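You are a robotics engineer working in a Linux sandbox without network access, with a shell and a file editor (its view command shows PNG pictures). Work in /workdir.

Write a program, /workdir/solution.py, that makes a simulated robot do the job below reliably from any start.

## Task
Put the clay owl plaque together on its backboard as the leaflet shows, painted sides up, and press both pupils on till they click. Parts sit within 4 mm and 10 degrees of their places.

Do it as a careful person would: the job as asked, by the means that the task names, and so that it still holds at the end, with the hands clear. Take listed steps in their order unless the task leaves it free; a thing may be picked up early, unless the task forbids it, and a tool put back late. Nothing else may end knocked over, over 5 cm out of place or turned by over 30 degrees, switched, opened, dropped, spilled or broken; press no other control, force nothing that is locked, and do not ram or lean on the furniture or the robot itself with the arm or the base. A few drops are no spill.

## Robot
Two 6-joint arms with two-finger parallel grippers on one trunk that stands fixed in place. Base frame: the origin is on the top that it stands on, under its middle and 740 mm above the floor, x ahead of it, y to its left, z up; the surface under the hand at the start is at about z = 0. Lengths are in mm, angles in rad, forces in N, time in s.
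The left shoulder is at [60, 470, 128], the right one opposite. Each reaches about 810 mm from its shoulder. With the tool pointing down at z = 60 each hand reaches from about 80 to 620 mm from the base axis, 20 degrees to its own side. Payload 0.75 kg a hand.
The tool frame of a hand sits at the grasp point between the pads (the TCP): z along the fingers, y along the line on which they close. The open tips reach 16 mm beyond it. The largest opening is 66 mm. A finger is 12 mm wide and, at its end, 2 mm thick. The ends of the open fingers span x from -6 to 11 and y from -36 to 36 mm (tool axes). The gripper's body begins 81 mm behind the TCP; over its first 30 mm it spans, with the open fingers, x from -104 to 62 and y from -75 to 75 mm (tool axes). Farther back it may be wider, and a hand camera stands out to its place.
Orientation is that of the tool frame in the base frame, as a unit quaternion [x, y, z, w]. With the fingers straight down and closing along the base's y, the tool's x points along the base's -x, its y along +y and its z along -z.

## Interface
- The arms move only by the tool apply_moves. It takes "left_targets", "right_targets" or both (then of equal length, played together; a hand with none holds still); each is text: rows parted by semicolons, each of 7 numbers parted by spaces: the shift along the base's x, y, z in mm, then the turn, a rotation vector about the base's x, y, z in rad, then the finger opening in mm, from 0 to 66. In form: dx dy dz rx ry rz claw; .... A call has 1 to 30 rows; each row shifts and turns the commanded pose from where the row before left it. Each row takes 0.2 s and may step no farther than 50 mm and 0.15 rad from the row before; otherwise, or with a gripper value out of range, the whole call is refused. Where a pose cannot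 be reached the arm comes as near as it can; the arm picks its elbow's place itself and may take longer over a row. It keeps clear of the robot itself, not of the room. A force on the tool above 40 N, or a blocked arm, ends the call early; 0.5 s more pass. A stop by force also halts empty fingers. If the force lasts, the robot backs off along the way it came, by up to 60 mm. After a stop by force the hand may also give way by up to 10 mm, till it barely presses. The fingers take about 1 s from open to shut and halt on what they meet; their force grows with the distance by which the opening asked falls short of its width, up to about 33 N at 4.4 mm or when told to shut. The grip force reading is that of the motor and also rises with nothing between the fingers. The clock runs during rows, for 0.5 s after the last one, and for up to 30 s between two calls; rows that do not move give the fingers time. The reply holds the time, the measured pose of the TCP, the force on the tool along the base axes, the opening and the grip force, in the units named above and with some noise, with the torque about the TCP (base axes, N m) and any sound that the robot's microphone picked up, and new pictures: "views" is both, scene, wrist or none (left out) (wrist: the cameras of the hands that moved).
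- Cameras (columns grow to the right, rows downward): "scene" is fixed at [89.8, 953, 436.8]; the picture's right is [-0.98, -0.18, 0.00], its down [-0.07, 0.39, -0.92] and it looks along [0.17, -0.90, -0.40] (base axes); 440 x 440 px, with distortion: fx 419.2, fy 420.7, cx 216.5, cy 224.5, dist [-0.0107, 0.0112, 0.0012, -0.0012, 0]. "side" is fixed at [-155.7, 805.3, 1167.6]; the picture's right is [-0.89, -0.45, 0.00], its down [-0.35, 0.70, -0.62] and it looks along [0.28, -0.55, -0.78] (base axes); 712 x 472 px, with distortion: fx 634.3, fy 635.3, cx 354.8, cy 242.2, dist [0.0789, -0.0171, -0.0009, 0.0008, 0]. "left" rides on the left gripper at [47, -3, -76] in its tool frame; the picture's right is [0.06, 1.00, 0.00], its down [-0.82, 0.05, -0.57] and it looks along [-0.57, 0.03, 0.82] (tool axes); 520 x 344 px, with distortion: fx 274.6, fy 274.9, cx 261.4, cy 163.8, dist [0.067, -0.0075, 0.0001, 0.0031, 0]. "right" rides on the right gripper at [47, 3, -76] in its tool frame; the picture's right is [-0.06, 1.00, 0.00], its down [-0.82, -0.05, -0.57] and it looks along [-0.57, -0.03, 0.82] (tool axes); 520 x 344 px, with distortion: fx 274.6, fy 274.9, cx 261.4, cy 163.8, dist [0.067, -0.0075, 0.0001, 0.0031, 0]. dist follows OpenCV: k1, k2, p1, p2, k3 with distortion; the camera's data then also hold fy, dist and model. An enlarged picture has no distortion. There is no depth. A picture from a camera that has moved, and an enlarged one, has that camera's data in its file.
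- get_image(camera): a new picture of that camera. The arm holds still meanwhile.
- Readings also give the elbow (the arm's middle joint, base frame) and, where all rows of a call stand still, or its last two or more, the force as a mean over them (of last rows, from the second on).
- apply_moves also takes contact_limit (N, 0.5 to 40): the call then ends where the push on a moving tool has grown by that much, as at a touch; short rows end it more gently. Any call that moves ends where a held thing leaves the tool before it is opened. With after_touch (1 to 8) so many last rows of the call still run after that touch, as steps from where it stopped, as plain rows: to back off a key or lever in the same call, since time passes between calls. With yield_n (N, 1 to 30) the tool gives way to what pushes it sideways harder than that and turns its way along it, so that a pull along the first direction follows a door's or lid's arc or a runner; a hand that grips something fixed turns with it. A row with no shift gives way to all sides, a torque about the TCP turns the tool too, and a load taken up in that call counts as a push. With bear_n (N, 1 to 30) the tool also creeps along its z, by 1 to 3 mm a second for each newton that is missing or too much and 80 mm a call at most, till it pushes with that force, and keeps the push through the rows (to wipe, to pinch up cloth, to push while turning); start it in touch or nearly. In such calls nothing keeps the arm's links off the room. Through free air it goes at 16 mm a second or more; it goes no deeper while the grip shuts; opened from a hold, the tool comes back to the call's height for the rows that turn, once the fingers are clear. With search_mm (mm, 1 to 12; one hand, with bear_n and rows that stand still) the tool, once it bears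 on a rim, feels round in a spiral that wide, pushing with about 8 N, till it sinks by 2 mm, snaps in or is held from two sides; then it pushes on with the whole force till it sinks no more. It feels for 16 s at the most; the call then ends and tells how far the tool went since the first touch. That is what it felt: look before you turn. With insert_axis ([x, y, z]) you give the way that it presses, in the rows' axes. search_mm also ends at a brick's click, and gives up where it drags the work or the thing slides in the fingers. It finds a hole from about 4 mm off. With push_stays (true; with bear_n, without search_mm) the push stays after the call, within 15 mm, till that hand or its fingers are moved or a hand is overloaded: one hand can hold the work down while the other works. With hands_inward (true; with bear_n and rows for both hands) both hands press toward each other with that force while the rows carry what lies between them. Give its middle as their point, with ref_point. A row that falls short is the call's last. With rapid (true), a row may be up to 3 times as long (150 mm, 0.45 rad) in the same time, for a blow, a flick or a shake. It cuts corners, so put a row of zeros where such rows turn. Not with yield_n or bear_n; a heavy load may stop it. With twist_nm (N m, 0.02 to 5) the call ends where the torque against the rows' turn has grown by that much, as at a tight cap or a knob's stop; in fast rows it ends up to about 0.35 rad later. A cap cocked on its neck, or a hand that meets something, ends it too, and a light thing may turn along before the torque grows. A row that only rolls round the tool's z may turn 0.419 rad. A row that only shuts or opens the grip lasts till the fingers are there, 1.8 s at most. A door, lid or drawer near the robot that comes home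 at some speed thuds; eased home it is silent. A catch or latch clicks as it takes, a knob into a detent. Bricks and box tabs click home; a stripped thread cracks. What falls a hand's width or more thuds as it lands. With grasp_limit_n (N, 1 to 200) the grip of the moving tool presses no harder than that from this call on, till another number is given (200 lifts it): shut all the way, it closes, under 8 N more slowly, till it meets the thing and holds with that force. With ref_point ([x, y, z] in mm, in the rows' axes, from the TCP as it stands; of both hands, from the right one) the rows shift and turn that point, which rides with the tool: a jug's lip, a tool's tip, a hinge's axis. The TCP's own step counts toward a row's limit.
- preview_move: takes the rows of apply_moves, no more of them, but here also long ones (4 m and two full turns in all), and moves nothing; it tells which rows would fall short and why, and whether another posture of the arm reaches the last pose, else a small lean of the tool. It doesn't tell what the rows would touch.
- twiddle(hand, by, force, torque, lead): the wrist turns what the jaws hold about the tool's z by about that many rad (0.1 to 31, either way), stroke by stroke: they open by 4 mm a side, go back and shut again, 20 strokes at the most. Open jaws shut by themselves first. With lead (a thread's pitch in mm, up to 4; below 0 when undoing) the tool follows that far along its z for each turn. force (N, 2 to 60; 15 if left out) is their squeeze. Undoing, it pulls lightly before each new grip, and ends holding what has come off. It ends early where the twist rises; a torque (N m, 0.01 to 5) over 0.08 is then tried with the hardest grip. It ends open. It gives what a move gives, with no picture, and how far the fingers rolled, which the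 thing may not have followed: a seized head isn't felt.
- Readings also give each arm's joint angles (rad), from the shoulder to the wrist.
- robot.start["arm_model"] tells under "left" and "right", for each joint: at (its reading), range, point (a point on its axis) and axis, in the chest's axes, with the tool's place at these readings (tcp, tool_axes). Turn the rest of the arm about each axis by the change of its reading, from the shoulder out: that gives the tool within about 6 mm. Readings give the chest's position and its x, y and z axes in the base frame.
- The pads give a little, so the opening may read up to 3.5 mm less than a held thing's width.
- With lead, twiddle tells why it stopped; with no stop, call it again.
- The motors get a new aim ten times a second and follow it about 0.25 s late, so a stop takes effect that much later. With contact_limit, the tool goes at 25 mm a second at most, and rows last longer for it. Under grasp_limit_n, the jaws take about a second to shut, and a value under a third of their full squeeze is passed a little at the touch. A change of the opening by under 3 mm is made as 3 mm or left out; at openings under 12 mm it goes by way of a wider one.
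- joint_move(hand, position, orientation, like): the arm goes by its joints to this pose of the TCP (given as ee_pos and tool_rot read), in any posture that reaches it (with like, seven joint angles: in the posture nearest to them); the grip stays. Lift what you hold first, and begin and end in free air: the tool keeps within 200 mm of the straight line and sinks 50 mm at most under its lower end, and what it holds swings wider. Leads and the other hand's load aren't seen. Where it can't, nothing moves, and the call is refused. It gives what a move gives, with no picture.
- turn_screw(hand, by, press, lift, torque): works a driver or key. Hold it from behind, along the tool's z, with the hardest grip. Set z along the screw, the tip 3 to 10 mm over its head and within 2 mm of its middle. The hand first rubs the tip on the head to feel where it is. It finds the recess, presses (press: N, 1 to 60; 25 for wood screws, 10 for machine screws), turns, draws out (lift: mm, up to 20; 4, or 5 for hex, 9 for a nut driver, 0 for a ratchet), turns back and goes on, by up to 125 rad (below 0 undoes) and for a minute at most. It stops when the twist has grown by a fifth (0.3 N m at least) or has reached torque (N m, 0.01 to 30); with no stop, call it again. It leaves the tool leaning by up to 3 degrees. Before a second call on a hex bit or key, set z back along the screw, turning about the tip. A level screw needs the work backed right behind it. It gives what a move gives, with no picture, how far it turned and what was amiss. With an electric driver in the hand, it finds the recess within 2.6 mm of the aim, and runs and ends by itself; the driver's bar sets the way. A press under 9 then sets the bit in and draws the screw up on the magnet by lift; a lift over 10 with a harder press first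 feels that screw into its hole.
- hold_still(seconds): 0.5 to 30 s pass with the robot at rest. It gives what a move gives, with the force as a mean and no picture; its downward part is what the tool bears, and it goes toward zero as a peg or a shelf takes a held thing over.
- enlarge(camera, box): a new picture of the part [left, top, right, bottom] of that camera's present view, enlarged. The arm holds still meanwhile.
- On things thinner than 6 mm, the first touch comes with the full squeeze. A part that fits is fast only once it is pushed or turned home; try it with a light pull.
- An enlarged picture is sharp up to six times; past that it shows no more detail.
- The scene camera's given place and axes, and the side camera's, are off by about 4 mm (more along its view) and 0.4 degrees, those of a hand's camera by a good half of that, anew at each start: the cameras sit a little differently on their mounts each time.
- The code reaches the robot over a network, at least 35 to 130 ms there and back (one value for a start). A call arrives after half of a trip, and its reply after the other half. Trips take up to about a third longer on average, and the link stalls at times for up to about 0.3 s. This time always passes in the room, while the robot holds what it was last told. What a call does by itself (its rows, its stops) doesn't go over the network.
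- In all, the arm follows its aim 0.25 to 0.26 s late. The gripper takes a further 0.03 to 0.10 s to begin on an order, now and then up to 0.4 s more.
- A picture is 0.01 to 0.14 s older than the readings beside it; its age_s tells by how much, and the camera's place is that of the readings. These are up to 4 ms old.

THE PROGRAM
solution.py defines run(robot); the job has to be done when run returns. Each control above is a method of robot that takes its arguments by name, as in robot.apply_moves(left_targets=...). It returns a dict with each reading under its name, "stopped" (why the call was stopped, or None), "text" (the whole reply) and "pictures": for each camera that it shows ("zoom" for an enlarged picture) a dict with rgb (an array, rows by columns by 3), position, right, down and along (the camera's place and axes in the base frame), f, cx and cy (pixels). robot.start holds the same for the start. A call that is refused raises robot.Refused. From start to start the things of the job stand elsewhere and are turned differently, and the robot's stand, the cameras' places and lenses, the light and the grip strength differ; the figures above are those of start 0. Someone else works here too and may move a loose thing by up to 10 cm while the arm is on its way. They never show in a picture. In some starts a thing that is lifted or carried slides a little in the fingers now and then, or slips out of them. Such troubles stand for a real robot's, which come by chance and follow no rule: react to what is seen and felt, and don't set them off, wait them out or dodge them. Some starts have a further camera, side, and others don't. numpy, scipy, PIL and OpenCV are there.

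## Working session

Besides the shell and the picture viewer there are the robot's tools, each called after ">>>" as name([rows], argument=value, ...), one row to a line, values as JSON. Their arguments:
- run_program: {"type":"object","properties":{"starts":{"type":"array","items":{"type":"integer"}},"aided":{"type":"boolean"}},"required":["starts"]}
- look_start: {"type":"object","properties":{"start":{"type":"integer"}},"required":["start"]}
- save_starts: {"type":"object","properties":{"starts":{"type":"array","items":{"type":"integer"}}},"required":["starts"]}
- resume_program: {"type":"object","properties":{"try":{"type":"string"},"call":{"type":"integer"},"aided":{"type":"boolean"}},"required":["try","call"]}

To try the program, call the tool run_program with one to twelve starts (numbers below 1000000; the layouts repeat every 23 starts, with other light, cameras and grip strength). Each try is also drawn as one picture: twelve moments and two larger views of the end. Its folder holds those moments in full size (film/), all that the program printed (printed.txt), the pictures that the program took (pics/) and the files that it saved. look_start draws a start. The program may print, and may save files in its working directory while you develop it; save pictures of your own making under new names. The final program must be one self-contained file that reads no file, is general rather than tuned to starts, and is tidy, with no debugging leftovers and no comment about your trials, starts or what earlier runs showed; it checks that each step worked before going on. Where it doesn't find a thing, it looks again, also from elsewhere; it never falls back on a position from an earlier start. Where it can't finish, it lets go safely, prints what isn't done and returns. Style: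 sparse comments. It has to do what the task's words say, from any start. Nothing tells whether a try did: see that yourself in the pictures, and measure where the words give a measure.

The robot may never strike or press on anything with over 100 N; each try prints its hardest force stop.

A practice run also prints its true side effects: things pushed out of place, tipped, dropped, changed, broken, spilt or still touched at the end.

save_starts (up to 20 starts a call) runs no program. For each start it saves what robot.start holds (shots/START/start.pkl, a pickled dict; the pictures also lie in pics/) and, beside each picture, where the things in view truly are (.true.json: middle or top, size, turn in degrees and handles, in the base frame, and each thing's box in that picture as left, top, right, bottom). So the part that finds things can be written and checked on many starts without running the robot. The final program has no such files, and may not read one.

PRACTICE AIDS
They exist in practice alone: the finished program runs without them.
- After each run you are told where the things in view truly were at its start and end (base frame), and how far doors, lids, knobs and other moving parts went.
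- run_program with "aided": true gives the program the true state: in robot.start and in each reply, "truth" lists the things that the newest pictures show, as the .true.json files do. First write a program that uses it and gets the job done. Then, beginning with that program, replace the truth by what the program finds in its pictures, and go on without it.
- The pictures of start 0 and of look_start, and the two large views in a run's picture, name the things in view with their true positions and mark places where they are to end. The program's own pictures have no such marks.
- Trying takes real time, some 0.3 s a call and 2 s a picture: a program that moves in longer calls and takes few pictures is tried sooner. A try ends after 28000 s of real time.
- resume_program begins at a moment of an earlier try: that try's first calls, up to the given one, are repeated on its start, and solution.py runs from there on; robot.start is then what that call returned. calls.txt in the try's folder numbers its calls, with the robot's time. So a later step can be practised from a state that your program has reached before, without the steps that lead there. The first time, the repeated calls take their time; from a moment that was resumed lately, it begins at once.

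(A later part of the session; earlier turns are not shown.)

```bash
cd /workdir && sed -n 1,700p solution.py
```

```text
"""Puts the clay owl plaque together.

The hands' cameras fit models of the pieces, the backboard and the fingers to every picture, which gives the things'
places and the arms' errors. Each piece is taken up, threaded onto its pegs and checked; the pupils are pressed till
they click.
"""
import collections
import copy
import functools
import itertools

import cv2
import numpy as np
from scipy.ndimage import gaussian_filter1d
from scipy.spatial import ConvexHull
from scipy.spatial.transform import Rotation

PI = np.pi
DEG = PI / 180
UP = np.array([0.0, 0.0, 1.0])
norm = np.linalg.norm


# ---------------------------------------------------------------- poses

def rot(vector):
    return cv2.Rodrigues(np.asarray(vector, float))[0]


def rotvec(R):
    return Rotation.from_matrix(R[:3, :3]).as_rotvec()


def rot_z(a):
    c, s = np.cos(a), np.sin(a)
    return np.array([[c, -s, 0], [s, c, 0], [0, 0, 1.0]])


def rot_y(a):
    c, s = np.cos(a), np.sin(a)
    return np.array([[c, 0, s], [0, 1.0, 0], [-s, 0, c]])


def pose(p=(0, 0, 0), R=np.eye(3)):
    T = np.eye(4)
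    T[:3, :3], T[:3, 3] = R, p
    return T


def flat(x, y, yaw=0.0, z=0.0):
    return pose((x, y, z), rot_z(yaw))


def inv(T):
    return pose(-T[:3, :3].T @ T[:3, 3], T[:3, :3].T)


def apply(T, points):
    return np.asarray(points, float) @ T[:3, :3].T + T[:3, 3]


def nudged(T, step):
    """T shifted by step[:3] and turned about its own origin by step[3:], in the outer axes."""
    return pose(T[:3, 3] + step[:3], rot(step[3:]) @ T[:3, :3])


def between(A, B):
    return np.r_[B[:3, 3] - A[:3, 3], rotvec(B[:3, :3] @ A[:3, :3].T)]


def raised(T, dz):
    return pose(dz * UP) @ T


def yaw_of(T):
    return np.arctan2(T[1, 0] - T[0, 1], T[0, 0] + T[1, 1])


def lean_of(T):
    return np.arccos(np.clip(T[2, 2], -1, 1))


def on_edge(T):
    return abs(T[2, 2]) < 0.5


def wrap(a):
    return (a + PI) % (2 * PI) - PI


def unit(v):
    return v / np.maximum(norm(v, axis=-1, keepdims=True), 1e-9)


def spread(shift, height, lean, yaw):
    """Standard deviations of a pose, from mm and degrees."""
    return np.array([shift, shift, height, lean * DEG, lean * DEG, yaw * DEG])


# ---------------------------------------------------------------- models

class Model:
    """A rigid thing made of convex parts: (corners, colour, brightness of the side faces)."""

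    def __init__(self, parts, step=1.0, cut=-np.inf):
        self.parts, samples, first = [], [], 0
        for corners, colour, shade in parts:
            hull = ConvexHull(corners)
            middle = (corners.min(0) + corners.max(0)) / 2
            planes = np.unique(hull.equations.round(6), axis=0)
            self.parts.append((planes, middle, norm(corners - middle, axis=1).max(), np.array(colour, float), shade))
            normals = hull.equations[:, :3]
            for f, k in zip(*np.nonzero(hull.neighbors > np.arange(len(normals))[:, None])):
                g = hull.neighbors[f, k]
                a, b = np.delete(hull.simplices[f], k)
                if normals[f] @ normals[g] < 0.99999 and corners[[a, b], 2].max() > cut:
                    n = max(1, round(norm(corners[a] - corners[b]) / step))
                    samples += [(first + a, first + b, (i + 0.5) / n, *normals[f], *normals[g]) for i in range(n)]
            first += len(corners)
        samples = np.array(samples)
        self.corners = np.vstack([p[0] for p in parts])
        a, b = self.corners[samples[:, :2].astype(int).T]
        self.points, self.tangents = a + samples[:, 2:3] * (b - a), unit(b - a)
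        self.faces = samples[:, 3:6], samples[:, 6:9]
        self.sharp = np.sum(self.faces[0] * self.faces[1], 1) < 0.5
        self.middle = (self.corners.min(0) + self.corners.max(0)) / 2
        self.radius = norm(self.corners - self.middle, axis=1).max()
        self.convex = [p[0] for p in parts]


def rim(x, y, r, z, n=None):
    n = n or (1 if r == 0 else 8 if r < 1.2 else 16 if r < 4.3 else 32)
    a = np.arange(n) * 2 * PI / n
    return np.c_[x + r * np.cos(a), y + r * np.sin(a), np.full(n, float(z))]


def slab(circles, colour, top=10.0, bottom=0.0, shade=0.5, n=None):
    """The upright prism round some circles (x, y, radius)."""
    return np.vstack([rim(*c, z, n) for c in circles for z in (bottom, top)]), colour, shade


def both_sides(circles):
    return [(s * x, y, r) for x, y, r in circles for s in ((1, -1) if x else (1,))]


def mirrored(parts):
    return [(corners * (-1, 1, 1), colour, shade) for corners, colour, shade in parts]


# ---------------------------------------------------------------- seeing

def tone(rgb):
    """Colour as brightness (at half weight) and two hues; a camera's gain and cast only shift these."""
    r, g, b = np.moveaxis(np.log(np.asarray(rgb, np.float32) + 8), -1, 0)
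    return np.stack([(r + 2 * g + b) / 8, r - g, 0.7 * (b - g)], -1)


def lookup(image, uv):
    uv = np.asarray(uv, np.float32)
    grid = uv.reshape(len(uv), -1, 2)
    values = cv2.remap(image, grid[..., 0], grid[..., 1], cv2.INTER_LINEAR, borderMode=cv2.BORDER_REPLICATE)
    return values.reshape(uv.shape[:-1] + image.shape[2:])


class Picture:
    """T is the camera's pose in the room, lens its pose on the tool."""

    def __init__(self, data):
        self.rgb = np.asarray(data["rgb"], np.float32)
        self.size = np.array(self.rgb.shape[1::-1])
        self.f = np.array([data["f"], data.get("fy", data["f"])], float)
        self.centre = np.array([data["cx"], data["cy"]], float)
        self.dist = np.array(data.get("dist", [0] * 5), float)
        u, _, v = np.linalg.svd(np.array([data["right"], data["down"], data["along"]], float).T)
        self.T, self.lens = pose(data["position"], u @ v), np.eye(4)
        self.tones = tone(cv2.GaussianBlur(self.rgb, (0, 0), 0.7))

    def pixels(self, local):
        xy = np.clip(local[..., :2] / np.maximum(local[..., 2:], 1e-3), -1.6, 1.6)
        x, y = xy[..., 0], xy[..., 1]
        r2 = x * x + y * y
        k1, k2, p1, p2, _ = self.dist
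        g = 1 + r2 * (k1 + r2 * k2)
        bent = np.stack([x * g + 2 * p1 * x * y + p2 * (r2 + 2 * x * x),
                         y * g + p1 * (r2 + 2 * y * y) + 2 * p2 * x * y], -1)
        return bent * self.f + self.centre

    def rays(self, uv):
        d = np.concatenate([(uv - self.centre) / self.f, np.ones(uv.shape[:-1] + (1,))], -1)
        for _ in range(4):
            d[..., :2] -= 0.92 * (self.pixels(d) - uv) / self.f
        return unit(d)

    def holds(self, uv, margin=0):
        return np.all((uv >= margin) & (uv <= self.size - 1 - margin), -1)

    def cover(self, bodies):
        """The pixels that these bodies take up."""
        mask = np.zeros(self.size[::-1], np.uint8)
        for body in bodies:
            for corners in body.model.convex:
                X = apply(body.local(self), corners)
                if X[:, 2].min() > 1:
                    uv = X[:, :2] / X[:, 2:] * self.f + self.centre if body.carried else self.pixels(X)
                    cv2.fillConvexPoly(mask, cv2.convexHull(uv.round().astype(np.int32)), 1)
        return mask


class Body:
    """A model at a pose, in the tool's frame if carried.

    A fit moves it by its own spread and, through its basis, with the unknowns that all bodies share.
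    """

    def __init__(self, model, T, own=None, basis=None, carried=False, measured=True):
        self.model, self.T, self.own, self.basis = model, T, own, basis
        self.carried, self.measured = carried, measured
        self.edges, self.support = 0, 0.0

    def local(self, picture):
        return inv(picture.lens if self.carried else picture.T) @ self.T

    def seen(self, support=0.6, edges=25):
        return self.support >= support and self.edges >= edges


def cast(bodies, picture, rays):
    """Distance, body index (-1 for the table) and colour of what the camera's rays meet first."""
    down = rays @ picture.T[2, :3]
    depth = np.where(down < -1e-3, -picture.T[2, 3] / np.minimum(down, -1e-3), 1e6) + 20
    owner = np.full(len(rays), -1)
    colour = np.tile(np.array(TABLE, float), (len(rays), 1))

    def near(directions, middle, radius):
        distance = norm(middle)
        if distance <= radius:
            return np.arange(len(directions))
        return np.nonzero(directions @ middle > np.sqrt(distance ** 2 - radius ** 2))[0]

    for index, body in enumerate(bodies):
        L = body.local(picture)
        some = near(rays, apply(L, body.model.middle), body.model.radius)
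        if not len(some):
            continue
        origin, directions, up = inv(L)[:3, 3], rays[some] @ L[:3, :3], (picture.T @ L)[2, :3]
        for planes, middle, radius, paint, shade in body.model.parts:
            few = near(directions, middle - origin, radius)
            if not len(few):
                continue
            slope = directions[few] @ planes[:, :3].T + 1e-12
            t = -(planes[:, :3] @ origin + planes[:, 3]) / slope
            entering = np.where(slope < 0, t, -1e9)
            enter, leave = entering.max(1), np.where(slope > 0, t, 1e9).min(1)
            hit = (enter < leave) & (enter > 0) & (enter < depth[some[few]] - 1e-3)
            ids = some[few[hit]]
            depth[ids], owner[ids] = enter[hit], index
            normals = planes[entering[hit].argmax(1), :3]
            lit = np.clip((normals @ up - np.maximum(normals[:, 2], 0) * (normals[:, 2] < 0.7)) / 0.45, 0, 1)
            colour[ids] = np.outer(shade + (1 - shade) * lit, paint)
    return depth, owner, colour


class Edges:
    """The bodies' edges that a picture should show, and where it does show them."""

    def __init__(self, picture, bodies):
        self.picture, self.bodies = picture, bodies
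        rows = [np.zeros((0, 7))]
        for index, body in enumerate(bodies):
            if body.measured:
                m, L = body.model, body.local(picture)
                sight = inv(L)[:3, 3] - m.points
                front = [np.sum(sight * n, 1) > 0 for n in m.faces]
                ids = np.nonzero((front[0] != front[1]) | (front[0] & m.sharp))[0]
                X = apply(L, m.points[ids])
                uv = picture.pixels(X)
                tangent = picture.pixels(X + 0.1 * m.tangents[ids] @ L[:3, :3].T) - uv
                good = np.nonzero(picture.holds(uv, 5) & (X[:, 2] > 20) & (norm(tangent, axis=1) > 0.02))[0]
                cell = max(2.5, norm(tangent[good], axis=1).sum() / 60)
                good = good[np.unique((uv[good] // cell) @ (1, 4096), return_index=True)[1]]
                rows.append(np.c_[np.full(len(good), index), ids[good], uv[good],
                                  unit(tangent[good]) @ [[0, 1], [-1, 0]], norm(X[good], axis=1)])
        rows = np.vstack(rows)
        offsets = np.array([-2.6, -0.6, 0, 0.6, 2.6, 0, 0]) + np.outer(7 * picture.f[0] / rows[:, 6], [0] * 5 + [-1, 1])
        rays = picture.rays(rows[:, None, 2:4] + offsets[..., None] * rows[:, None, 4:6])
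        depth, owner, colour = cast(bodies, picture, rays.reshape(-1, 3))
        depth, owner, colour = depth.reshape(-1, 7), owner.reshape(-1, 7), colour.reshape(-1, 7, 3)
        level = np.c_[depth, rows[:, 6]] * (rays @ picture.T[2, :3])[:, [0, 1, 2, 3, 4, 5, 6, 2]]
        fixed = np.array([not b.carried for b in bodies] + [False])
        for near, far in (([0, 1], 5), ([3, 4], 6)):
            crevice = fixed[owner[:, far]] & (level[:, near].mean(1) < level[:, [far, 7]].min(1) - 3)
            colour[np.ix_(crevice, near)] *= 0.35
        owner, shades = owner[:, :5], tone(colour)
        contrast = shades[:, 3] - shades[:, 1]
        blind = np.array([b.carried and not b.measured for b in bodies] + [False])
        keep = ((depth[:, 2] > rows[:, 6] - 0.4) & (norm(contrast, axis=1) > 0.09) & ~blind[owner].any(1)
                & (norm(shades[:, [0, 4]] - shades[:, [1, 3]], axis=2).max(1) < 0.04)
                & (owner[:, [1, 3]] == rows[:, :1]).any(1))
        shadow = np.outer(np.clip((depth[:, 1] - depth[:, 3]) / 4, -1, 1), (0.3, 0, 0))
        shadow[shadow[:, 0] * contrast[:, 0] < -0.08] = 0
        self.dimmed = (unit(contrast + shadow) * norm(contrast, axis=1, keepdims=True))[keep]
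        rows = rows[keep]
        self.body, samples = rows[:, :2].astype(int).T
        self.uv, self.normal, self.contrast = rows[:, 2:4], rows[:, 4:6], contrast[keep]
        self.points = np.array([bodies[b].model.points[s] for b, s in zip(self.body, samples)]).reshape(-1, 3)
        self.target, self.found = self.uv.copy(), np.zeros(len(rows), bool)
        # Of the edges of a thing that is held or leans, either side may be the brighter.
        self.unlit = np.array([b.carried or lean_of(b.T) > 0.2 for b in bodies])[self.body]
        self.strong = norm(self.contrast * (1 - np.outer(self.unlit, (0.5, 0, 0))), axis=1) > 0.2

    def response(self, ids, uv):
        """How well the picture shows these edges at these pixels, with or without a shadow on their far side."""
        across = 1.6 * self.normal[ids, None]
        step = lookup(self.picture.tones, uv + across) - lookup(self.picture.tones, uv - across)
        contrast = np.stack([self.contrast[ids, None], self.dimmed[ids, None]])
        along = np.sum(step * contrast, -1) / np.sum(contrast ** 2, -1)
        size = norm(step, axis=-1)
        along *= np.clip(along * norm(contrast, axis=-1) / (size + 0.01), 0, 1) ** 2
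        either_way = 0.5 * np.tanh(size / np.maximum(0.15, 0.55 * norm(contrast[0], axis=-1)))
        return np.maximum(along.max(0), self.unlit[ids, None] * either_way)

    def best_shift(self, ids, reach):
        """The shift in the picture that lays these edges best on the picture's."""
        if len(ids) < 10:
            return np.zeros(2)
        ids = ids[::len(ids) // 300 + 1]
        steps = np.arange(-reach, reach + 0.1, 2.0)
        shifts = np.stack(np.meshgrid(steps, steps), -1).reshape(-1, 2)
        score = np.clip(self.response(ids, self.uv[ids, None] + shifts), 0, 0.7).mean(0)
        score = cv2.GaussianBlur(score.reshape(len(steps), -1), (0, 0), 0.8).ravel()
        return shifts[np.argmax(score * (1 - 0.1 * np.sum(shifts ** 2, 1) / reach ** 2))]

    def search(self, reach, shift):
        if not len(self.uv):
            return
        ids = np.arange(len(self.uv))
        steps = np.arange(-reach - 0.5, reach + 0.6, 0.5)
        start, normal = (self.uv + shift)[:, None], self.normal[:, None]
        sideways = [k * normal @ [[0, 1], [-1, 0]] for k in (-1, 0, 1)]
        r = gaussian_filter1d(sum(self.response(ids, start + steps[:, None] * normal + s) for s in sideways) / 3, 1, 1)
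        peak = (r[:, 1:-1] >= r[:, :-2]) & (r[:, 1:-1] > r[:, 2:]) & (r[:, 1:-1] > 0.22)
        score = peak * np.minimum(r[:, 1:-1], 0.8) * np.exp(-0.7 * (steps[1:-1] / reach) ** 2)
        start = start + steps[1 + score.argmax(1), None, None] * normal
        fine = np.arange(-3.5, 3.6, 0.5)
        line = sum(lookup(self.picture.rgb, start + fine[:, None] * normal + s) for s in sideways)
        weights = (line[:, 11] - line[:, 3]) / (line[:, 11] + line[:, 3] + 60)
< truncated lines 347-397 >
...moves[b]
            crowd = 1 + np.bincount(edges.body)[edges.body] / 100
            weight = edges.found / (1 + (r / width) ** 2) ** 2 / max(0.6, width) ** 2 / crowd
            H = prior + J.T @ (J * weight[:, None])
            x -= np.linalg.solve(H, prior @ x + J.T @ (weight * r))
            for b in first:
                b.T = nudged(first[b], moves[b] @ x)
            picture.T = eye.T @ picture.lens
        sweep = 0
    r, _, X = edges.misfit()
    for index, b in enumerate(bodies):
        close = edges.found & (abs(r) < np.maximum(1.0, (b.basis is not None) * 0.65 * picture.f[0] / X[:, 2]))
        clear = (edges.body == index) & (close | edges.strong)
        b.edges = clear.sum()
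        b.support = close[clear].sum() / max(b.edges, 1)
    return x[:n], np.linalg.inv(H)[:n, :n]


# ---------------------------------------------------------------- the plaque and the fingers

TABLE, WOOD, BLACK = (92, 108, 90), (140, 122, 97), (35, 35, 35)


def peg(x, y, foot, top, r=3.0):
    rims = ((r, foot + 0.02), (r, top - 2.2), (0.53 * r, top))
    return np.vstack([rim(x, y, radius, z, 16) for radius, z in rims]), WOOD, 0.62


def holes(points, colour, r=3.58):
    return [slab([(x, y, r)], np.array(colour) / 4 + 4, 10.02, -0.02, 1.0, 16) for x, y in points]


def oval(x, y, yaw, length, width, colour, top=10.0):
    outline = apply(flat(x, y, yaw), rim(0, 0, 1, 0, 20) * (length, width, 0))
    return np.vstack([outline, outline + top * UP]), colour, 0.5


class Kind:
    """A shape with its origin between its holes.

    A grip is (x, y, line of closing, width[, extra cost]). A mark, which only one face has, is (x, y, z) and a step
    (dx, dy) from there to the plain clay beside it.
    """

    def __init__(self, name, parts, sockets=(), grips=(), marks=(), round_=False):
        self.name, self.model, self.grips, self.marks, self.round = name, Model(parts), grips, marks, round_
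        self.sockets = np.array([(x, y, 0.0) for x, y in sockets])
        self.colour, self.top = parts[0][1], parts[0][0][:, 2].max()
        self.outlines = [c[:, :2] for c, colour, _ in parts if np.array_equal(colour, self.colour)]
        self.centre = (np.vstack(self.outlines).min(0) + np.vstack(self.outlines).max(0)) / 2
        self.span = norm(np.vstack(self.outlines) - self.centre, axis=1).max()
        self.area = self.stencil(0.0, 1.0).sum()
        inside = self.stencil(0.0, 2.5)
        spots = (np.argwhere(inside > 0.99)[:, ::-1] - len(inside) // 2) * 2.5 + self.centre
        self.sole = np.array([(*p, 0) for p in spots if all(norm(p - socket) > 4.5 for socket in sockets)])

    def stencil(self, yaw, cell):
        half = int((self.span + 8) / cell) + 1
        mask = np.zeros((8 * half + 4, 8 * half + 4), np.uint8)
        for outline in self.outlines:
            points = (outline - self.centre) @ rot_z(yaw)[:2, :2].T * 4 / cell + 4 * half + 1.5
            cv2.fillConvexPoly(mask, cv2.convexHull(points.round().astype(np.int32)), 1)
        return cv2.resize(mask.astype(np.float32), None, fx=0.25, fy=0.25, interpolation=cv2.INTER_AREA)


PAIR, EYES = [(0, 9.5), (0, -9.5)], [(24, 0), (-24, 0)]


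def wing(size, side, length, colour, grip):
    tips = [(13.13, 6.85 - length), (-0.06, 12.59 - length), (-13.25, 19.84 - length)]
    y = tips[2][1]
    outline = np.vstack([rim(0, 1.42, 20.1, 0)[8:17, :2], rim(17.81, 19.35, 2.17, 0)[:5, :2], [(19.98, y), (-20.1, y)]])
    parts = [slab([(*p, 0) for p in outline], colour)]
    parts += [slab([(*tip, 6.85), (tip[0], y + 2, 6.85)], colour) for tip in tips] + holes(PAIR, colour)
    grips = [(0, at, 0, 40, abs(at - grip) / 5) for at in (grip, 2, grip - 15) if at > y + 3]
    marks = [(x if side == "left" else -x, y, 10, 3, 0) for x, y in tips]
    return Kind(f"{size} {side} wing", parts if side == "left" else mirrored(parts), PAIR, grips, marks)


def breast(size, length, colour, grip):
    y = 12.63 - length
    parts = [slab(both_sides([(25.83, 19.32, 2.21), (28.04, y, 0)]), colour)]
    tips = [(18.42, y), (-18.42, y), (0, y - 3)]
    parts += [slab([(*tip, 9.62)], colour) for tip in tips]
    grips = [(0, at, 0, 56, abs(at - grip) / 3) for at in (grip, grip + 14, grip - 14) if at > y + 3]
    grips += [(0, (21.5 - length) / 2, PI / 2, 21.5 + length, 3)] if length < 35 else []
    return Kind(f"{size} breast piece", parts + holes(PAIR, colour), PAIR, grips, [(*tip, 10, 3, 0) for tip in tips])


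def head(colour=(88, 56, 44)):
    ear = [slab([(64.8, 39.28, 2.62), (37.85, 27.96, 0), (60.5, -11.8, 0)], colour)]
    parts = [slab(both_sides([(39.28, -7.35, 22.9), (49.85, 27.96, 0)]), colour)] + ear + mirrored(ear)
    grips = [(x, -1.1, PI / 2, 58.2) for x in (-24, -16, 16, 24)]
    marks = [(59.6 * s, 28.8, 10, 2.9 * s, -1.4) for s in (1, -1)]
    return Kind("head", parts + holes(EYES, colour), EYES, grips, marks)


def face(colour=(185, 172, 150)):
    parts = [slab([(*eye, 25.03)], colour, n=48) for eye in EYES]
    parts += [slab(both_sides([(0, -30.06, 2.24), (11.85, -16.04, 0), (0, 9.57, 2.24)]), colour)]
    parts += holes(EYES, colour) + [peg(0, y, 10, 19, 2.53) for y in (-12, -22)]
    return Kind("face", parts, EYES, [(x, 0, a * DEG, 50) for x, _ in EYES for a in (75, 90, 105)])


def branch(colour=(100, 78, 62), leaf=(62, 115, 55)):
    spine = [(-77.8, 1.9, 13.07), (-39.7, -1.07, 13.07), (30.7, 0, 13.07), (78, 2.95, 13.05)]
    sockets = [(58, 0), (-58, 0)]
    parts = [slab(spine[i:i + 2], colour) for i in range(3)]
    parts += [oval(-71.5, 17.75, 2.13, 13.1, 6.5, leaf, 9.8), oval(73.9, 20.06, 0.94, 13.1, 6.5, leaf, 9.8)]
    parts += holes(sockets, colour, 3.45) + [peg(x, 3.8, 10, 19, 2.53) for x in (-23.5, -11.5, 11.5, 23.5)]
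    grips = [(x, x / 66 - 0.47, PI / 2 + 0.015, 26.1, abs(x) / 3) for x in (0, -22, 22)]
    return Kind("branch", parts, sockets, grips, [(-43.3, 4.5, 10, 0, 3), (43.1, -5.5, 10, 0, 3)])


def foot(colour=(165, 112, 35)):
    sockets, toes = [(6, 0), (-6, 0)], (-8.2, 0, 8.2)
    parts = [slab(both_sides([(8.4, 2.4, 4.14), (12.54, -4.95, 0)]), colour)]
    parts += [oval(x, -7.03, PI / 2, 9.05, 4.48, colour) for x in toes] + holes(sockets, colour, 2.97)
    grips = [(0, -2.5, 0, 25.2), (0, -4.77, PI / 2, 22.6, 6)]
    return Kind("foot", parts, sockets, grips, [(x, -11, 10, 2.2, 0) for x in toes])


def beak(colour=(170, 88, 35)):
    corners = both_sides([(0, 12.45, 1.69), (6.31, 2.15, 1.69), (4.5, -7.85, 1.69), (0, -14.65, 1.69)])
    sockets = [(0, 5), (0, -5)]
    parts = [slab(corners, colour, 13, n=16)] + holes(sockets, colour, 2.97)
    grips = [(0, 1.2, 0, 16), (0, -1.1, PI / 2, 30.5, 15)]
    return Kind("beak", parts, sockets, grips, [(*hole, 0, 4.5, 0) for hole in sockets])


def ring(colour=(185, 155, 40)):
    parts = [slab([(0, 0, 14.92)], colour)] + holes([(0, 0)], colour)
    return Kind("eye ring", parts, [(0, 0)], [(0, 0, 0, 29.8)], round_=True)


def pupil(colour=(30, 30, 29)):
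    dome = np.vstack([rim(0, 0, r, z, 32) for r, z in ((8.5, 0), (8.5, 8), (7.8, 9.45), (5.3, 11.3), (2.5, 12.5))])
    return Kind("pupil", [(dome, colour, 1.0)], [(0, 0)], [(0, 0, 0, 17)], round_=True)


BODY_Y, EYE_Y, BRANCH_Y = 23.74, 79.29, -102.74
DECK, BODY_PEGS, EYE_PEGS, BRANCH_PEGS = 14.0, 44.0, 52.0, 24.4


def backboard(colour=(120, 142, 152)):
    parts = [slab(both_sides([(70.87, y, 25.63) for y in (105.87, -105.87)]), colour, DECK, -30, n=16)]
    parts += [peg(x, BODY_Y + y, DECK, BODY_PEGS) for x in (-52, 0, 52) for _, y in PAIR]
    parts += [peg(x, EYE_Y, DECK, EYE_PEGS) for x, _ in EYES]
    parts += [peg(x, BRANCH_Y, DECK, BRANCH_PEGS) for x in (58, -58)]
    return Kind("backboard", parts)


class Seat:
    """Where a piece belongs on the board, how high the pegs for it stand, and which other piece bears them."""

    def __init__(self, kind, x, y, layer, tips, host=None):
        self.kind, self.T, self.tips, self.host = kind, flat(x, y, 0, DECK + 10 * layer), tips, host
        self.piece, self.snaps, self.clicks_before, self.presses = None, kind.name == "pupil", np.inf, 0


def leaflet_steps():
    """The seats, step by step as on the leaflet."""
    def layer(n, size, wing_size, breast_size):
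        return [Seat(wing(size, "left", *wing_size), -52, BODY_Y, n, BODY_PEGS),
                Seat(wing(size, "right", *wing_size), 52, BODY_Y, n, BODY_PEGS),
                Seat(breast(size, *breast_size), 0, BODY_Y, n, BODY_PEGS)]

    feet, rings, pupils = foot(), ring(), pupil()
    perch, mask = Seat(branch(), 0, BRANCH_Y, 0, BRANCH_PEGS), Seat(face(), 0, EYE_Y, 1, EYE_PEGS)
    return [layer(0, "long", (88.25, (88, 58, 46), -22), (107.07, (180, 145, 88), -28)),
            [perch, Seat(head(), 0, EYE_Y, 0, EYE_PEGS)],
            layer(1, "medium", (58.23, (130, 74, 48), -12), (69.15, (195, 172, 125), -15)),
            [Seat(feet, x, BRANCH_Y + 3.8, 1, DECK + 19, perch) for x in (-17.5, 17.5)] + [mask],
            layer(2, "short", (30.3, (175, 110, 50), -4.5), (31.06, (195, 186, 168), -3)),
            [Seat(beak(), 0, EYE_Y - 17, 2, DECK + 29, mask)]
            + [Seat(rings, x, EYE_Y, 2, EYE_PEGS) for x, _ in EYES],
            [Seat(pupils, x, EYE_Y, 3, EYE_PEGS) for x, _ in EYES]]


TIP = np.array([4.35, 0, 16.0])
PADS = pose(TIP - 4 * UP)


def blade(z, margin=0.0):
    """The corners of a cut through the finger on the +y side, at no opening."""
    k = (16 - z) / 25.06
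    corners = np.array([(-0.69, -0.15), (9.38, -0.15), (9.38, 1.15), (-0.69, 1.15)])
    corners += k * np.array([(-8.56, 2.27), (5.32, 2.95), (4.94, 11.32), (-8.56, 11.32)])
    return np.c_[corners + margin * np.array([(-1, -1), (1, -1), (1, 1), (-1, 1)]), np.full(4, z + margin)]


def finger_models():
    knuckle = [(25 + x, y, z - 51) for x, z, _ in rim(0, 0, 7, 0, 12) for y in (6, 26)]
    knuckle += [(x, y, -70) for x in (-10, 20) for y in (5, 28)]
    root = [(x, y, -72) for x in (-26, 10) for y in (5, 26)]
    parts = [(np.vstack([blade(16, 0.4), blade(-40, 0.4), root]), BLACK, 1.0), (np.array(knuckle), BLACK, 1.0)]
    return [Model([(c * (1, side, 1), *look) for c, *look in parts], 50) for side in (1, -1)]


def fingertips(opening):
    corners = np.vstack([blade(16), blade(-9)]) + (0, opening / 2, 0)
    return Model([(corners * (1, side, 1), BLACK, 1.0) for side in (1, -1)], 0.5, cut=-9)


BULK = np.array([(x, y, z) for x in np.linspace(-104, 62, 7) for y in np.linspace(-75, 75, 5) for z in (-81, -111)
                 if x > -60 or abs(y) < 40]
                + list(itertools.product((-140, -110, 55), (-35, 0, 35), (-110, -145, -185))))


@functools.cache
def finger_points(opening):
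    cuts = [blade(z) for z in (*range(16, 3, -1), *range(2, -30, -3), -36, -45)]
    side = np.array([a + t * (b - a) for c in cuts for a, b in (c[:2], c[2:]) for t in np.linspace(0, 1, 7)])
    side[:, 1] += opening / 2
    return np.vstack([side, side * (1, -1, 1)])


def hand_points(opening):
    """Points on the fingers and on the gripper's bulk, in the tool's frame."""
    return np.vstack([finger_points(opening), BULK])


# ---------------------------------------------------------------- the arms

UPPER, BEND, FORE, WRIST = 305.9, 0.1974, 300.0, 199.7
LIMITS = np.array([[-2.9, -1.7, 0.62, -2.9, 0.3, -2.9], [2.9, 1.12, 3.0, 2.9, 2.1, 2.9]])
DOWN = pose(R=np.diag([-1.0, 1, -1]))
WIDE = 66.0
STIFFNESS = 118e3  # of a joint, N mm / rad

# The robot keeps these balls (x, y, z, radius) round its hands off these posts (x, y, radius, height) of its stand.
BALLS = np.array([(-77, 0, -107, 46), (24, 0, -86, 46)]
                 + [ball for s in (1, -1) for ball in ((-2, 57 * s, -90, 42), (1, 37 * s, -34, 42))])
POSTS = np.array([(0, 0, 31, 65), (-13, 0, 0, 400)]
                 + [(60, y, *size) for y in (470, -470) for size in ((97, 73), (9, 220))])


def aimed(x, y, z, heading, tilt=0.0):
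    """The tool pointing down, its camera looking toward heading and its fingers leaning that way by tilt."""
    return flat(x, y, heading, z) @ pose(R=rot_y(-tilt)) @ DOWN


def heading_of(T):
    return np.arctan2(-T[0, 1], T[1, 1])


def blend(A, B, t, turn=0.0):
    """The pose at the share t of the way from A to B, turning about the vertical by turn."""
    rest = rotvec(rot_z(-turn) @ B[:3, :3] @ A[:3, :3].T)
    return pose(A[:3, 3] + t * (B[:3, 3] - A[:3, 3]), rot_z(t * turn) @ rot(t * rest) @ A[:3, :3])


class Halted(Exception):
    """A move was cut short."""


class Arm:
    """One arm. It learns how far its readings are off (errors) and how far its joints trail their aim (lag)."""

    def __init__(self, robot, side):
        self.robot, self.side = robot, side
        self.sign = 1 if side == "left" else -1
        self.shoulder = np.array([60, 470 * self.sign, 128.0])
        self.errors, self.lag = np.zeros(9), np.zeros(6)
        self.play = np.array([-0.025, 0.0])  # the shoulder's lag as it lifts and as it lowers
        self.slack = 0.0  # where the first joint's aim stands within its play
        self.claw, self.held, self.free_push, self.clicks, self.parked = WIDE, None, 5.0, 0, False
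        self.note(robot.start)
        self.aim, self.synced = self.reading, False
        self.lens = inv(self.reading) @ Picture(robot.start["pictures"][side]).T
        self.table_tone, self.last_look, self.calibrated = None, self.q, False

    def forward(self, q):
        base = rot_z(q[0])
        fore = base @ rot_y(q[1] + q[2])
        R = fore @ rot_z(q[3]) @ rot_y(q[4]) @ rot_z(q[5])
        return pose(self.shoulder + UPPER * (base @ rot_y(q[1] + BEND))[:, 2] + FORE * fore[:, 2] + WRIST * R[:, 2], R)

    def joints(self, T):
        w = T[:3, 3] - WRIST * T[:3, 2] - self.shoulder
        d, base, lean = norm(w), np.arctan2(w[1], w[0]), np.arctan2(np.hypot(w[0], w[1]), w[2])
        upper = lean - np.arccos(min(1, (UPPER ** 2 + d * d - FORE ** 2) / (2 * UPPER * d)))
        fore = lean + np.arccos(np.clip((FORE ** 2 + d * d - UPPER ** 2) / (2 * FORE * d), -1, 1))
        M = (rot_z(base) @ rot_y(fore)).T @ T[:3, :3]
        return np.array([base, upper - BEND, fore - upper + BEND, np.arctan2(M[1, 2], M[0, 2]),
                         np.arccos(np.clip(M[2, 2], -1, 1)), np.arctan2(M[2, 1], -M[2, 0])])

    def jacobian(self):
        T = self.forward(self.q)
        return np.array([between(T, self.forward(self.q + step)) for step in np.eye(6) * 1e-5]).T * 1e5

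    @property
    def tool(self):
        return pose(self.errors[6:]) @ self.forward(self.q + self.errors[:6])

    def needed(self, T):
        """The joint readings at which the tool is truly at T."""
        return self.joints(pose(-self.errors[6:]) @ T) - self.errors[:6]

    def leeway(self, q):
        """How far the hand is from the robot's own stand."""
        middles = apply(self.forward(q), BALLS[:, :3])[:, None]
        beside, above = norm(middles[..., :2] - POSTS[:, :2], axis=2) - POSTS[:, 2], middles[..., 2] - POSTS[:, 3]
        return (np.hypot(np.maximum(beside, 0), np.maximum(above, 0)) - BALLS[:, 3:]).min()
```

```bash
cd /workdir && sed -n 700,1100p solution.py
```

```text
        return (np.hypot(np.maximum(beside, 0), np.maximum(above, 0)) - BALLS[:, 3:]).min()

    def strain(self, T, wall):
        """How far the arm would be past its limits, in its stand, or with its elbow in the wall on the right."""
        q = self.needed(T)
        elbow = self.shoulder[1] + (rot_z(q[0]) @ rot_y(q[1]) @ (-20, 0, 300))[1] - 25 * abs(np.cos(q[0]))
        return (np.maximum(0, np.maximum(LIMITS[0] - q, q - LIMITS[1])).sum()
                + (max(0, 2 - self.leeway(q)) + max(0, wall + 3 - elbow)) / 300)

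    def note(self, reply):
        turn = Rotation.from_quat(reply[self.side + "_tool_rot"]).as_matrix()
        self.reading = pose(reply[self.side + "_ee_pos"], turn)
        self.q, self.opening = self.joints(self.reading), reply[self.side + "_grip_width"]
        self.push = reply.get(self.side + "_mean force", reply[self.side + "_contact_force"])[2]
        self.clicks += any(sound in str(reply.get("heard")) for sound in ("snap", "click"))
        self.reply = reply

    def picture(self):
        self.send([self.aim], views="wrist")
        picture = Picture(self.reply["pictures"][self.side])
        picture.lens, picture.T = self.lens, self.tool @ self.lens
        return picture

    def send(self, aims, **options):
        rows = []
        for aim in aims:
            step = between(self.aim, aim)
            n = int(max(norm(step[:3]) / 48, norm(step[3:]) / 0.148)) + 1
            rows += [" ".join(f"{v:.6f}" for v in (*step / n, self.claw))] * n
            self.aim = aim
        for i in range(0, len(rows), 30):
            reply = self.robot.apply_moves(**{self.side + "_targets": ";".join(rows[i:i + 30])}, **options)
            self.note(reply)
            if reply["stopped"] or "out of reach" in reply["text"]:
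                self.aim, self.synced = self.reading, False
                raise Halted(reply["stopped"] or "out of reach")

    def sync(self):
        """Sets the aim to a known pose; only in free air."""
        if not self.synced:
            aim = self.forward(self.q + self.lag + np.eye(6)[1] * self.play.mean())
            try:
                self.note(self.robot.joint_move(hand=self.side, position=aim[:3, 3].tolist(),
                                                orientation=Rotation.from_matrix(aim[:3, :3]).as_quat().tolist()))
                self.aim, self.synced = aim, True
            except self.robot.Refused:
                pass

    def grip(self, opening):
        self.claw = float(np.clip(opening, 0, WIDE))
        self.send([self.aim] * 2)

    def leg(self, A, B, pace=32.0):
        """Poses from A to B, one a row, turning the way that the last joint can."""
        change = self.needed(B) - self.needed(A)
        turn = change[0] - change[5] + wrap(heading_of(B) - heading_of(A) - change[0] + change[5])
        lean = norm(rotvec(rot_z(-turn) @ B[:3, :3] @ A[:3, :3].T))
        n = int(max(norm(B[:3, 3] - A[:3, 3]) / pace, np.hypot(turn, lean) / 0.125)) + 3
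        speeds = np.minimum(np.minimum(np.arange(1, n + 1), np.arange(n, 0, -1)), 3)
        return [blend(A, B, t, turn) for t in np.cumsum(speeds) / speeds.sum()]

    def follow(self, start, poses, lead):
        """Aims the joints by lead ahead of the poses, the shoulder across its play wherever it turns back."""
        angle, aims, run, before, twist = start[1], [], 0.0, self.q[0], self.joints(self.aim)[0]
        for T in poses:
            goal = self.needed(T)
            change = goal[1] - angle
            if abs(change) > 0.003:
                lead[1] = max(lead[1], self.play[1]) if change > 0 else min(lead[1], self.play[0])
                angle, run = goal[1], change + run * (change * run > 0)
            aims.append(self.forward(goal + lead))
        self.send(aims + aims[-1:] * 2)
        self.slack = np.clip(self.slack + self.joints(self.aim)[0] - twist - self.q[0] + before, -0.002, 0.002)
        return run

    def learn(self, run, sunk):
        lag = self.joints(self.aim) - self.q
        if sunk > 4:
            self.free_push = self.push
        if abs(run) > 0.008:
            self.play[int(run > 0)] += 0.6 * np.clip(lag[1] - self.play[int(run > 0)], -0.02, 0.02)
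            self.play[int(run < 0)] = self.play[int(run > 0)] - np.sign(run) * max(np.diff(self.play)[0], 0.015)
        self.lag += 0.25 * (np.clip(lag, -0.03, 0.03) - self.lag) * (1, 0, 1, 1, 1, 1)

    def glide(self, poses):
        lead = self.lag + np.eye(6)[1] * np.clip(self.joints(self.aim)[1] - self.q[1], *self.play)
        self.learn(self.follow(self.q, poses, lead), poses[-min(4, len(poses))][2, 3] - poses[-1][2, 3])

    def nudge(self, step):
        """Moves the aim by as much as moves the tool by this step."""
        n, start = int(norm(step[:3]) / 6) + 1, self.tool
        poses = [nudged(start, step * (i + 1) / n) for i in range(n)]
        lead, swing = self.joints(self.aim) - self.q, self.needed(poses[-1])[0] - self.q[0]
        lead[0] += 0.002 * np.sign(swing) * (abs(swing) > 0.0008) - self.slack
        self.follow(self.q, poses, lead)

    def bear(self, force):
        """Sets the aim deeper such that the soft joints push straight down by this much more."""
        self.send([self.forward(self.joints(self.aim) - force * self.jacobian()[2] / STIFFNESS)] * 3)

    def wipe(self, way, force):
        """Bears on what is under the fingertips and takes them along a way."""
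        n = int(norm(way) / 5) + 1
        self.send([self.aim] * 8 + [pose(way * (i + 1) / n) @ self.aim for i in range(n)], bear_n=force)
        self.aim, self.synced = self.reading, False

    def steer(self, target):
        """One correcting move in free air; what is within the joints' scatter is left."""
        miss, angle, height = between(self.tool, target), self.q[1], self.tool[2, 3]
        self.nudge(miss - np.clip(miss, -spread(0.1, 0.1, 0.25, 0.1), spread(0.1, 0.1, 0.25, 0.1)))
        self.learn(self.q[1] - angle, height - self.tool[2, 3])


# ---------------------------------------------------------------- what stands where

CELL = 1.5
GRID = np.stack(np.meshgrid(np.arange(0, 800, CELL), np.arange(-700, 620, CELL), indexing="ij"), -1)
ARM_DOUBT = np.r_[np.array([0.7, 0.7, 0.7, 3, 3, 3]) * DEG, 3, 3, 3]
ON_TABLE, ON_PEGS = spread(8, 0.1, 0.1, 6), spread(0.4, 0.03, 0.05, 1)
NEAR_SEAT, FREE = spread(1.5, 3, 3, 3), spread(4, 4, 6, 6)
FINGERS = finger_models()


class Piece(Body):
    def __init__(self, kind, T, own=ON_TABLE):
        super().__init__(kind.model, T, own)
        self.kind, self.merit, self.tries = kind, 0.0, 0

    @property
    def place(self):
        return apply(self.T, (*self.kind.centre, 5))[:2]


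class Bench:
    """The arms' errors and the places of the board and the pieces, all refined by every picture."""

    def __init__(self, robot):
        self.arms = [Arm(robot, "left"), Arm(robot, "right")]
        self.doubt = np.diag(np.r_[ARM_DOUBT, ARM_DOUBT, 1, 1, 1] ** 2)
        self.board, self.loose, self.mounted = None, [], []

    @property
    def plaque(self):
        return [self.board] + self.mounted if self.board else []

    def hand(self, arm):
        half = (arm.opening + 1.5 * bool(arm.held)) / 2
        fingers = [Body(model, pose((0, side * half, 0)), carried=True, measured=False)
                   for model, side in zip(FINGERS, (1, -1))]
        return fingers + ([arm.held] if arm.held else [])

    def calibrate(self, arm, picture):
        """Finds how the camera truly sits over the open fingers."""
        tips = Body(fingertips(arm.opening), np.eye(4), spread(3, 3, 0.3, 0.3), carried=True)
        fit(picture, Body(None, arm.tool), [tips], np.eye(1), (8, 4, 2.5, 2), 16)
        if tips.seen(0.75):
            arm.lens = picture.lens = inv(tips.T) @ arm.lens
            arm.calibrated = True
        picture.T = arm.tool @ arm.lens

    def loosen_board(self, shift, degrees):
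        self.doubt[18:, 18:] += np.diag([shift, shift, degrees * DEG]) ** 2

    def eye(self, arm):
        basis, first = np.zeros((6, 21)), 9 * self.arms.index(arm)
        basis[:, first:first + 9] = np.c_[arm.jacobian(), np.eye(6, 3)]
        return Body(None, arm.tool, basis=basis)

    def with_board(self, point):
        return np.c_[np.zeros((6, 18)), np.eye(6, 2), np.r_[np.cross(UP, point - self.board.T[:3, 3]), UP]]

    def blur(self, arm, picture):
        """By how many pixels the board's expected place in a picture is in doubt."""
        eye, point = self.eye(arm), picture.T[:3, 3] + picture.T[:3, 2] * picture.T[2, 3] / -picture.T[2, 2]
        moves = eye.basis[:3] + np.cross(eye.basis[3:].T, point - eye.T[:3, 3]).T - self.with_board(point)[:3]
        return np.sqrt(np.trace(moves @ self.doubt @ moves.T)) * picture.f[0] / norm(point - picture.T[:3, 3])

    def trial(self, arm, picture, bodies, slack=0.0):
        """Fits copies of the bodies, searching slack pixels farther than the doubt calls for."""
        copies = [copy.copy(b) for b in bodies]
        for body, original in zip(copies, bodies):
            if original in self.plaque:
                body.basis = self.with_board(body.T[:3, 3])
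        picture.T = arm.tool @ arm.lens
        sweep = 2 * round(min(1.3 * self.blur(arm, picture) + slack / 2 + 2, 22))
        reaches = [r for r in (14, 8) if r < sweep / 2] + [5, 3, 2.5]
        step, doubt = fit(picture, self.eye(arm), copies, self.doubt, reaches, sweep)
        return dict(zip(bodies, copies)), step, doubt

    def accept(self, arm, picture, fitted, step, doubt):
        self.doubt = doubt
        for i, each in enumerate(self.arms):
            each.errors = each.errors + step[9 * i:9 * i + 9]
        picture.T = arm.tool @ arm.lens
        for body, result in fitted.items():
            body.edges, body.support = result.edges, result.support
            if result.seen(0.5, 15) or body is self.board:
                body.T = result.T
            elif result.basis is not None:
                body.T = nudged(body.T, result.basis @ step)

    def drift(self, arm):
        """The errors change a little with the posture."""
        share = 0.012 + 0.06 * min(1, norm((arm.q - arm.last_look)[:5]))
        i = np.arange(9) + 9 * self.arms.index(arm)
        self.doubt[i, i] += (share * np.r_[np.array([1, 1, 1, 2, 2, 2]) * DEG, 12, 12, 12]) ** 2
        arm.last_look = arm.q

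    def update(self, arm, picture, slack=0.0):
        """Refines everything from a picture; returns the things that it fails to show where they should be."""
        bodies, missing, supports = self.plaque + self.loose + self.hand(arm), [], {}
        for _ in range(2):
            fitted, step, doubt = self.trial(arm, picture, bodies, slack)
            absent = [b for b in bodies if fitted[b].edges >= 25 and fitted[b].support < 0.4]
            absent = [b for b in bodies if b in absent or b in self.mounted and self.board in absent]
            if not absent:
                break
            missing += absent
            supports.update({b: min(fitted[b].support, 0.4) for b in absent})
            bodies = [b for b in bodies if b not in absent]
        self.accept(arm, picture, fitted, step, doubt)
        for body in missing:
            body.support = supports[body]
        return missing


# ---------------------------------------------------------------- finding things

SURE = 1.25


def table_tone(picture):
    """The commonest tone among the greenest parts of a picture."""
    tones = picture.tones[::4, ::4].reshape(-1, 3)
    tones = tones[tones[:, 0] > np.percentile(tones[:, 0], 90) - 0.45]
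    green = -np.maximum(tones[:, 1], tones[:, 2] - 0.05)
    guess = np.median(tones[green >= np.percentile(green, 85)], 0)
    for _ in range(3):
        guess = np.median(tones[norm((tones - guess) * (0.3, 1, 1), axis=1) < 0.06], 0)
    return guess


def mismatch(tones, colour):
    """How unlike a colour these tones, taken relative to the table's, are."""
    expected = tone(colour) - tone(TABLE)
    width = 0.075 + 0.14 * norm(expected[..., 1:], axis=-1, keepdims=True)
    return norm((tones - expected) / np.where((True, False, False), 0.22, width), axis=-1)


def likeness(tones, colour):
    return np.clip(1.6 - 0.55 * mismatch(tones, colour), 0, 1)


def grown(mask, cells):
    return cv2.dilate(mask.astype(np.uint8), cv2.getStructuringElement(cv2.MORPH_ELLIPSE, (2 * cells + 1,) * 2)) > 0


def upended(picture, piece, others):
    """Whether the marks that a picture shows, or lacks, tell that a piece is the other way up than its pose says."""
    L, ridges = piece.local(picture), []
    camera = inv(L)[:3, 3]
    level = piece.kind.top * (camera[2] > 0)
    across, along = np.meshgrid(np.linspace(-1.4, 1.4, 15), (-0.4, 0, 0.4))
    for x, y, z, dx, dy in piece.kind.marks:
        X = apply(L, np.dstack([x + across * dx - along * dy, y + across * dy + along * dx, level + 0 * along]))
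        uv = picture.pixels(X)
        if picture.holds(uv, 2).all() and norm(uv[1, 12] - uv[1, 7]) > 2.3 and abs(camera[2]) > 0.45 * norm(X[1, 7]):
            if not cast([piece] + others, picture, unit(X[1, 2:13:5]))[1].any():
                line = lookup(picture.tones, uv)[..., 0].mean(0)
                a, b = line[5:10] - line[:5], line[5:10] - line[10:]
                ridges.append(np.max(np.minimum(abs(a), abs(b)) * (a * b > 0)))
    return bool(ridges) and (max(ridges) < 0.025 if z == level else min(ridges) > 0.04)


@functools.cache
def stencils(kind):
    """For each yaw, weights over the kind's outline and over a border round it."""
    table = []
    for yaw in np.linspace(0, 2 * PI, 1 if kind.round else int(np.clip(kind.span * 1.3, 36, 90)), endpoint=False):
        inner = kind.stencil(yaw, CELL).T.copy()
        border = cv2.dilate(inner, cv2.getStructuringElement(cv2.MORPH_ELLIPSE, (9, 9))) - inner
        table.append((yaw, inner / inner.sum(), border / border.sum()))
    return table


class Chart:
    """A picture laid out on the level of the tops of things that lie on floor; tones are relative to the table's."""

    def __init__(self, picture, table, hand, known, floor=0.0):
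        z = floor + 10
        X = apply(inv(picture.T), np.dstack([GRID, np.full(GRID.shape[:2], z)]))
        uv = self.uv = picture.pixels(X).astype(np.float32)

        def under(bodies, margin):
            mask = grown(picture.cover(bodies), margin).astype(np.uint8)
            return cv2.remap(mask, uv, None, cv2.INTER_NEAREST) > 0

        self.floor, self.camera, self.tones = floor, picture.T[:3, 3], lookup(picture.tones, uv) - table
        self.seen = picture.holds(uv, 3) & (X[..., 2] > 30) & ~under(hand, 4)
        self.seen &= norm(X, axis=-1) < 2.4 * (picture.T[2, 3] - z)
        hue = norm(self.tones[..., 1:], axis=-1)
        self.table = self.seen & (hue < 0.075) & (abs(self.tones[..., 0] + 0.1) < 0.27)
        self.odd = self.seen & ~self.table & ~under(known, 2)

    def likeness(self, kind):
        like = np.zeros(self.odd.shape, np.float32)
        like[self.odd] = likeness(self.tones[self.odd], kind.colour)
        return like

    def guesses(self, kind, whole=True):
        """Scores and poses at which patches of the kind's colour fit its outline."""
        like, found, half = self.likeness(kind), [], len(stencils(kind)[0][1]) // 2
        mask = cv2.morphologyEx((like > 0.5).astype(np.uint8), cv2.MORPH_OPEN, np.ones((2, 2), np.uint8))
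        for y, x, h, w, cells in cv2.connectedComponentsWithStats(mask)[2][1:]:
            if not (0.55 if whole else 0.08) < cells * CELL ** 2 / kind.area < 5:
                continue
            inset, slack = np.minimum(half, (w // 2, h // 2)), half // 5 + 2 if whole else half * 2 // 3
            a, b = (x, y) + inset - half - slack, (x + w, y + h) - inset + half + slack + 1
            ids = np.ix_(*[np.clip(np.arange(a[i], b[i]), 0, like.shape[i] - 1) for i in (0, 1)])
            table, best = self.table[ids].astype(np.float32), []
            for yaw, inner, border in stencils(kind):
                score = (cv2.matchTemplate(like[ids] - table, inner, cv2.TM_CCORR)
                         + cv2.matchTemplate(table / 2 - like[ids], border, cv2.TM_CCORR))
                i, j = np.unravel_index(score.argmax(), score.shape)
                seen = self.seen[ids][i:i + len(inner), j:j + len(inner)]
                spot = GRID[0, 0] + (a + (i, j) + half) * CELL
                spot += (self.camera[:2] - spot) * (kind.top - 10) / (self.camera[2] - self.floor - 10)
                T = flat(*spot, yaw, self.floor) @ flat(*-kind.centre)
                best.append((score.max() / 1.5, T, not whole or np.sum(border * seen) > 0.88))
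            scores = np.array([score for score, _, _ in best])
            peaks = np.nonzero((scores >= np.roll(scores, 1)) & (scores >= np.roll(scores, -1)))[0]
            found += [best[i][:2] for i in peaks[np.argsort(-scores[peaks])][:4]
                      if scores[i] > scores.max() - 0.1 and best[i][2]]
        return found

    def pieces(self, picture, kinds, others, own=ON_TABLE):
        """The pieces whose edges bear out a guess."""
        eye, rivals, found = Body(None, picture.T @ inv(picture.lens)), [], []
        guesses = [(score, Piece(kind, T, own)) for kind in kinds for score, T in self.guesses(kind) if score > 0.4]
        for score, piece in guesses:
            near = [s for s, p in guesses if norm(p.place - piece.place) < 0.5 * piece.kind.span]
            if score > max(near) - 0.25:
                hiding = [Body(b.model, b.T, carried=b.carried, measured=False) for b in others
                          if b.carried or norm(b.T[:2, 3] - piece.place) < b.model.radius + piece.kind.span + 40]
                fit(picture, eye, [piece] + hiding, np.eye(1), (4, 2.5))
                piece.merit = score / 2 + piece.support
                if piece.seen(0.72, 15) and not upended(picture, piece, hiding):
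                    rivals.append(piece)
        for piece in sorted(rivals, key=lambda p: -p.merit):
            if all(norm(p.place - piece.place) > 0.45 * max(p.kind.span, piece.kind.span) for p in found):
                found.append(piece)
        return found


def find_stray(picture, table, kind, hand, known, place, guess):
    """A piece that has fallen near a place, any way up and maybe onto the known things; guess is a likely pose."""
    eye, tries = Body(None, picture.T @ inv(picture.lens)), []
    backdrop = hand + [Body(b.model, b.T, measured=False) for b in known]
    middle, ground = pose((*kind.centre, kind.top / 2)), Relief.of(known, place, 0, 260, 1.0)
    sizes = [(0, 24), (0.35, 6), (0.65, 3)] + [(1.1, 3), (PI / 2, 2)] * bool(kind.span < 20)
    leans = [middle @ pose(R=rot(size * rot_z(a)[:, 0])) @ inv(middle) for size, n in sizes for a in HEADINGS[::n]]
    flip = middle @ pose(R=rot_y(PI)) @ inv(middle)
    pixels = np.moveaxis(np.mgrid[:picture.size[0]:2, :picture.size[1]:2], 0, -1).reshape(-1, 2)
    _, owner, colours = cast(backdrop, picture, picture.rays(pixels))
    tones = picture.tones[pixels[:, 1], pixels[:, 0]] - table
    plain = (owner < 0) | (owner >= len(hand))
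    own = np.minimum(mismatch(tones, kind.colour), mismatch(tones, 0.6 * np.array(kind.colour)))
    gain, rows = np.clip(mismatch(tones, colours) - own, -2, 2), (picture.size[1] + 1) // 2

    def judge(piece):
        """A penalty if the piece can't lie so or hasn't its colour, and how much better it explains the picture."""
        gaps = np.minimum(*(ground.gaps(apply(piece.T, kind.sole + z * UP)) for z in (0, kind.top)))
        uv = picture.pixels(apply(piece.local(picture), np.vstack([kind.sole + z * UP for z in (3, 9)])))
        ids = (uv[picture.holds(uv, 2)] / 2).round().astype(int) @ (rows, 1)
        ids = ids[plain[ids]]
        if len(ids) < 0.4 * len(uv):
            return -5, 0
        flaws = (np.percentile(gaps, 12) + 2) / 4, (6 - gaps.min()) / 8, 1.7 - own[ids].mean(), gain[ids].mean() + 0.1
        return np.minimum(0, flaws).sum(), gain[ids].mean()

    def pattern(piece):
        """How well its holes and faces agree with the light and dark within its outline."""
        v, u = np.nonzero(cv2.erode(picture.cover([piece]), np.ones((3, 3), np.uint8)))
        rendered = tone(cast([piece] + backdrop, picture, picture.rays(np.c_[u, v]))[2])[:, 0]
        a, b = (x - x.sum() / max(len(x), 1) for x in (rendered, picture.tones[v, u, 0]))
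        return a @ b / (norm(a) * norm(b) + 0.1)

    def refine(piece, reaches, sweep):
        fit(picture, eye, [piece] + backdrop, np.eye(1), reaches, sweep)
        piece.merit = ((piece.support - 0.45) * piece.edges ** 0.5 + np.dot(judge(piece), (2, 1))
                       - lean_of(piece.T) / 3 - 3 * upended(picture, piece, backdrop))
        return piece

    floors, yaws = ((), HEADINGS) if on_edge(guess) else ((3, 20, 38), (0,))
    for floor, least in itertools.product(floors, (-3, 0.25)):
        chart = Chart(picture, table, hand, [], floor)
        chart.odd &= lookup(gain.reshape(-1, rows).T.astype(np.float32), chart.uv / 2) > least
        for score, T in chart.guesses(kind, whole=False):
            for lean in leans:
                piece = Piece(kind, T @ lean, 2 * FREE)
                piece.merit = 3 * score + np.dot(judge(piece), (0.3, 1.5)) - norm(piece.place - place) / 100
```

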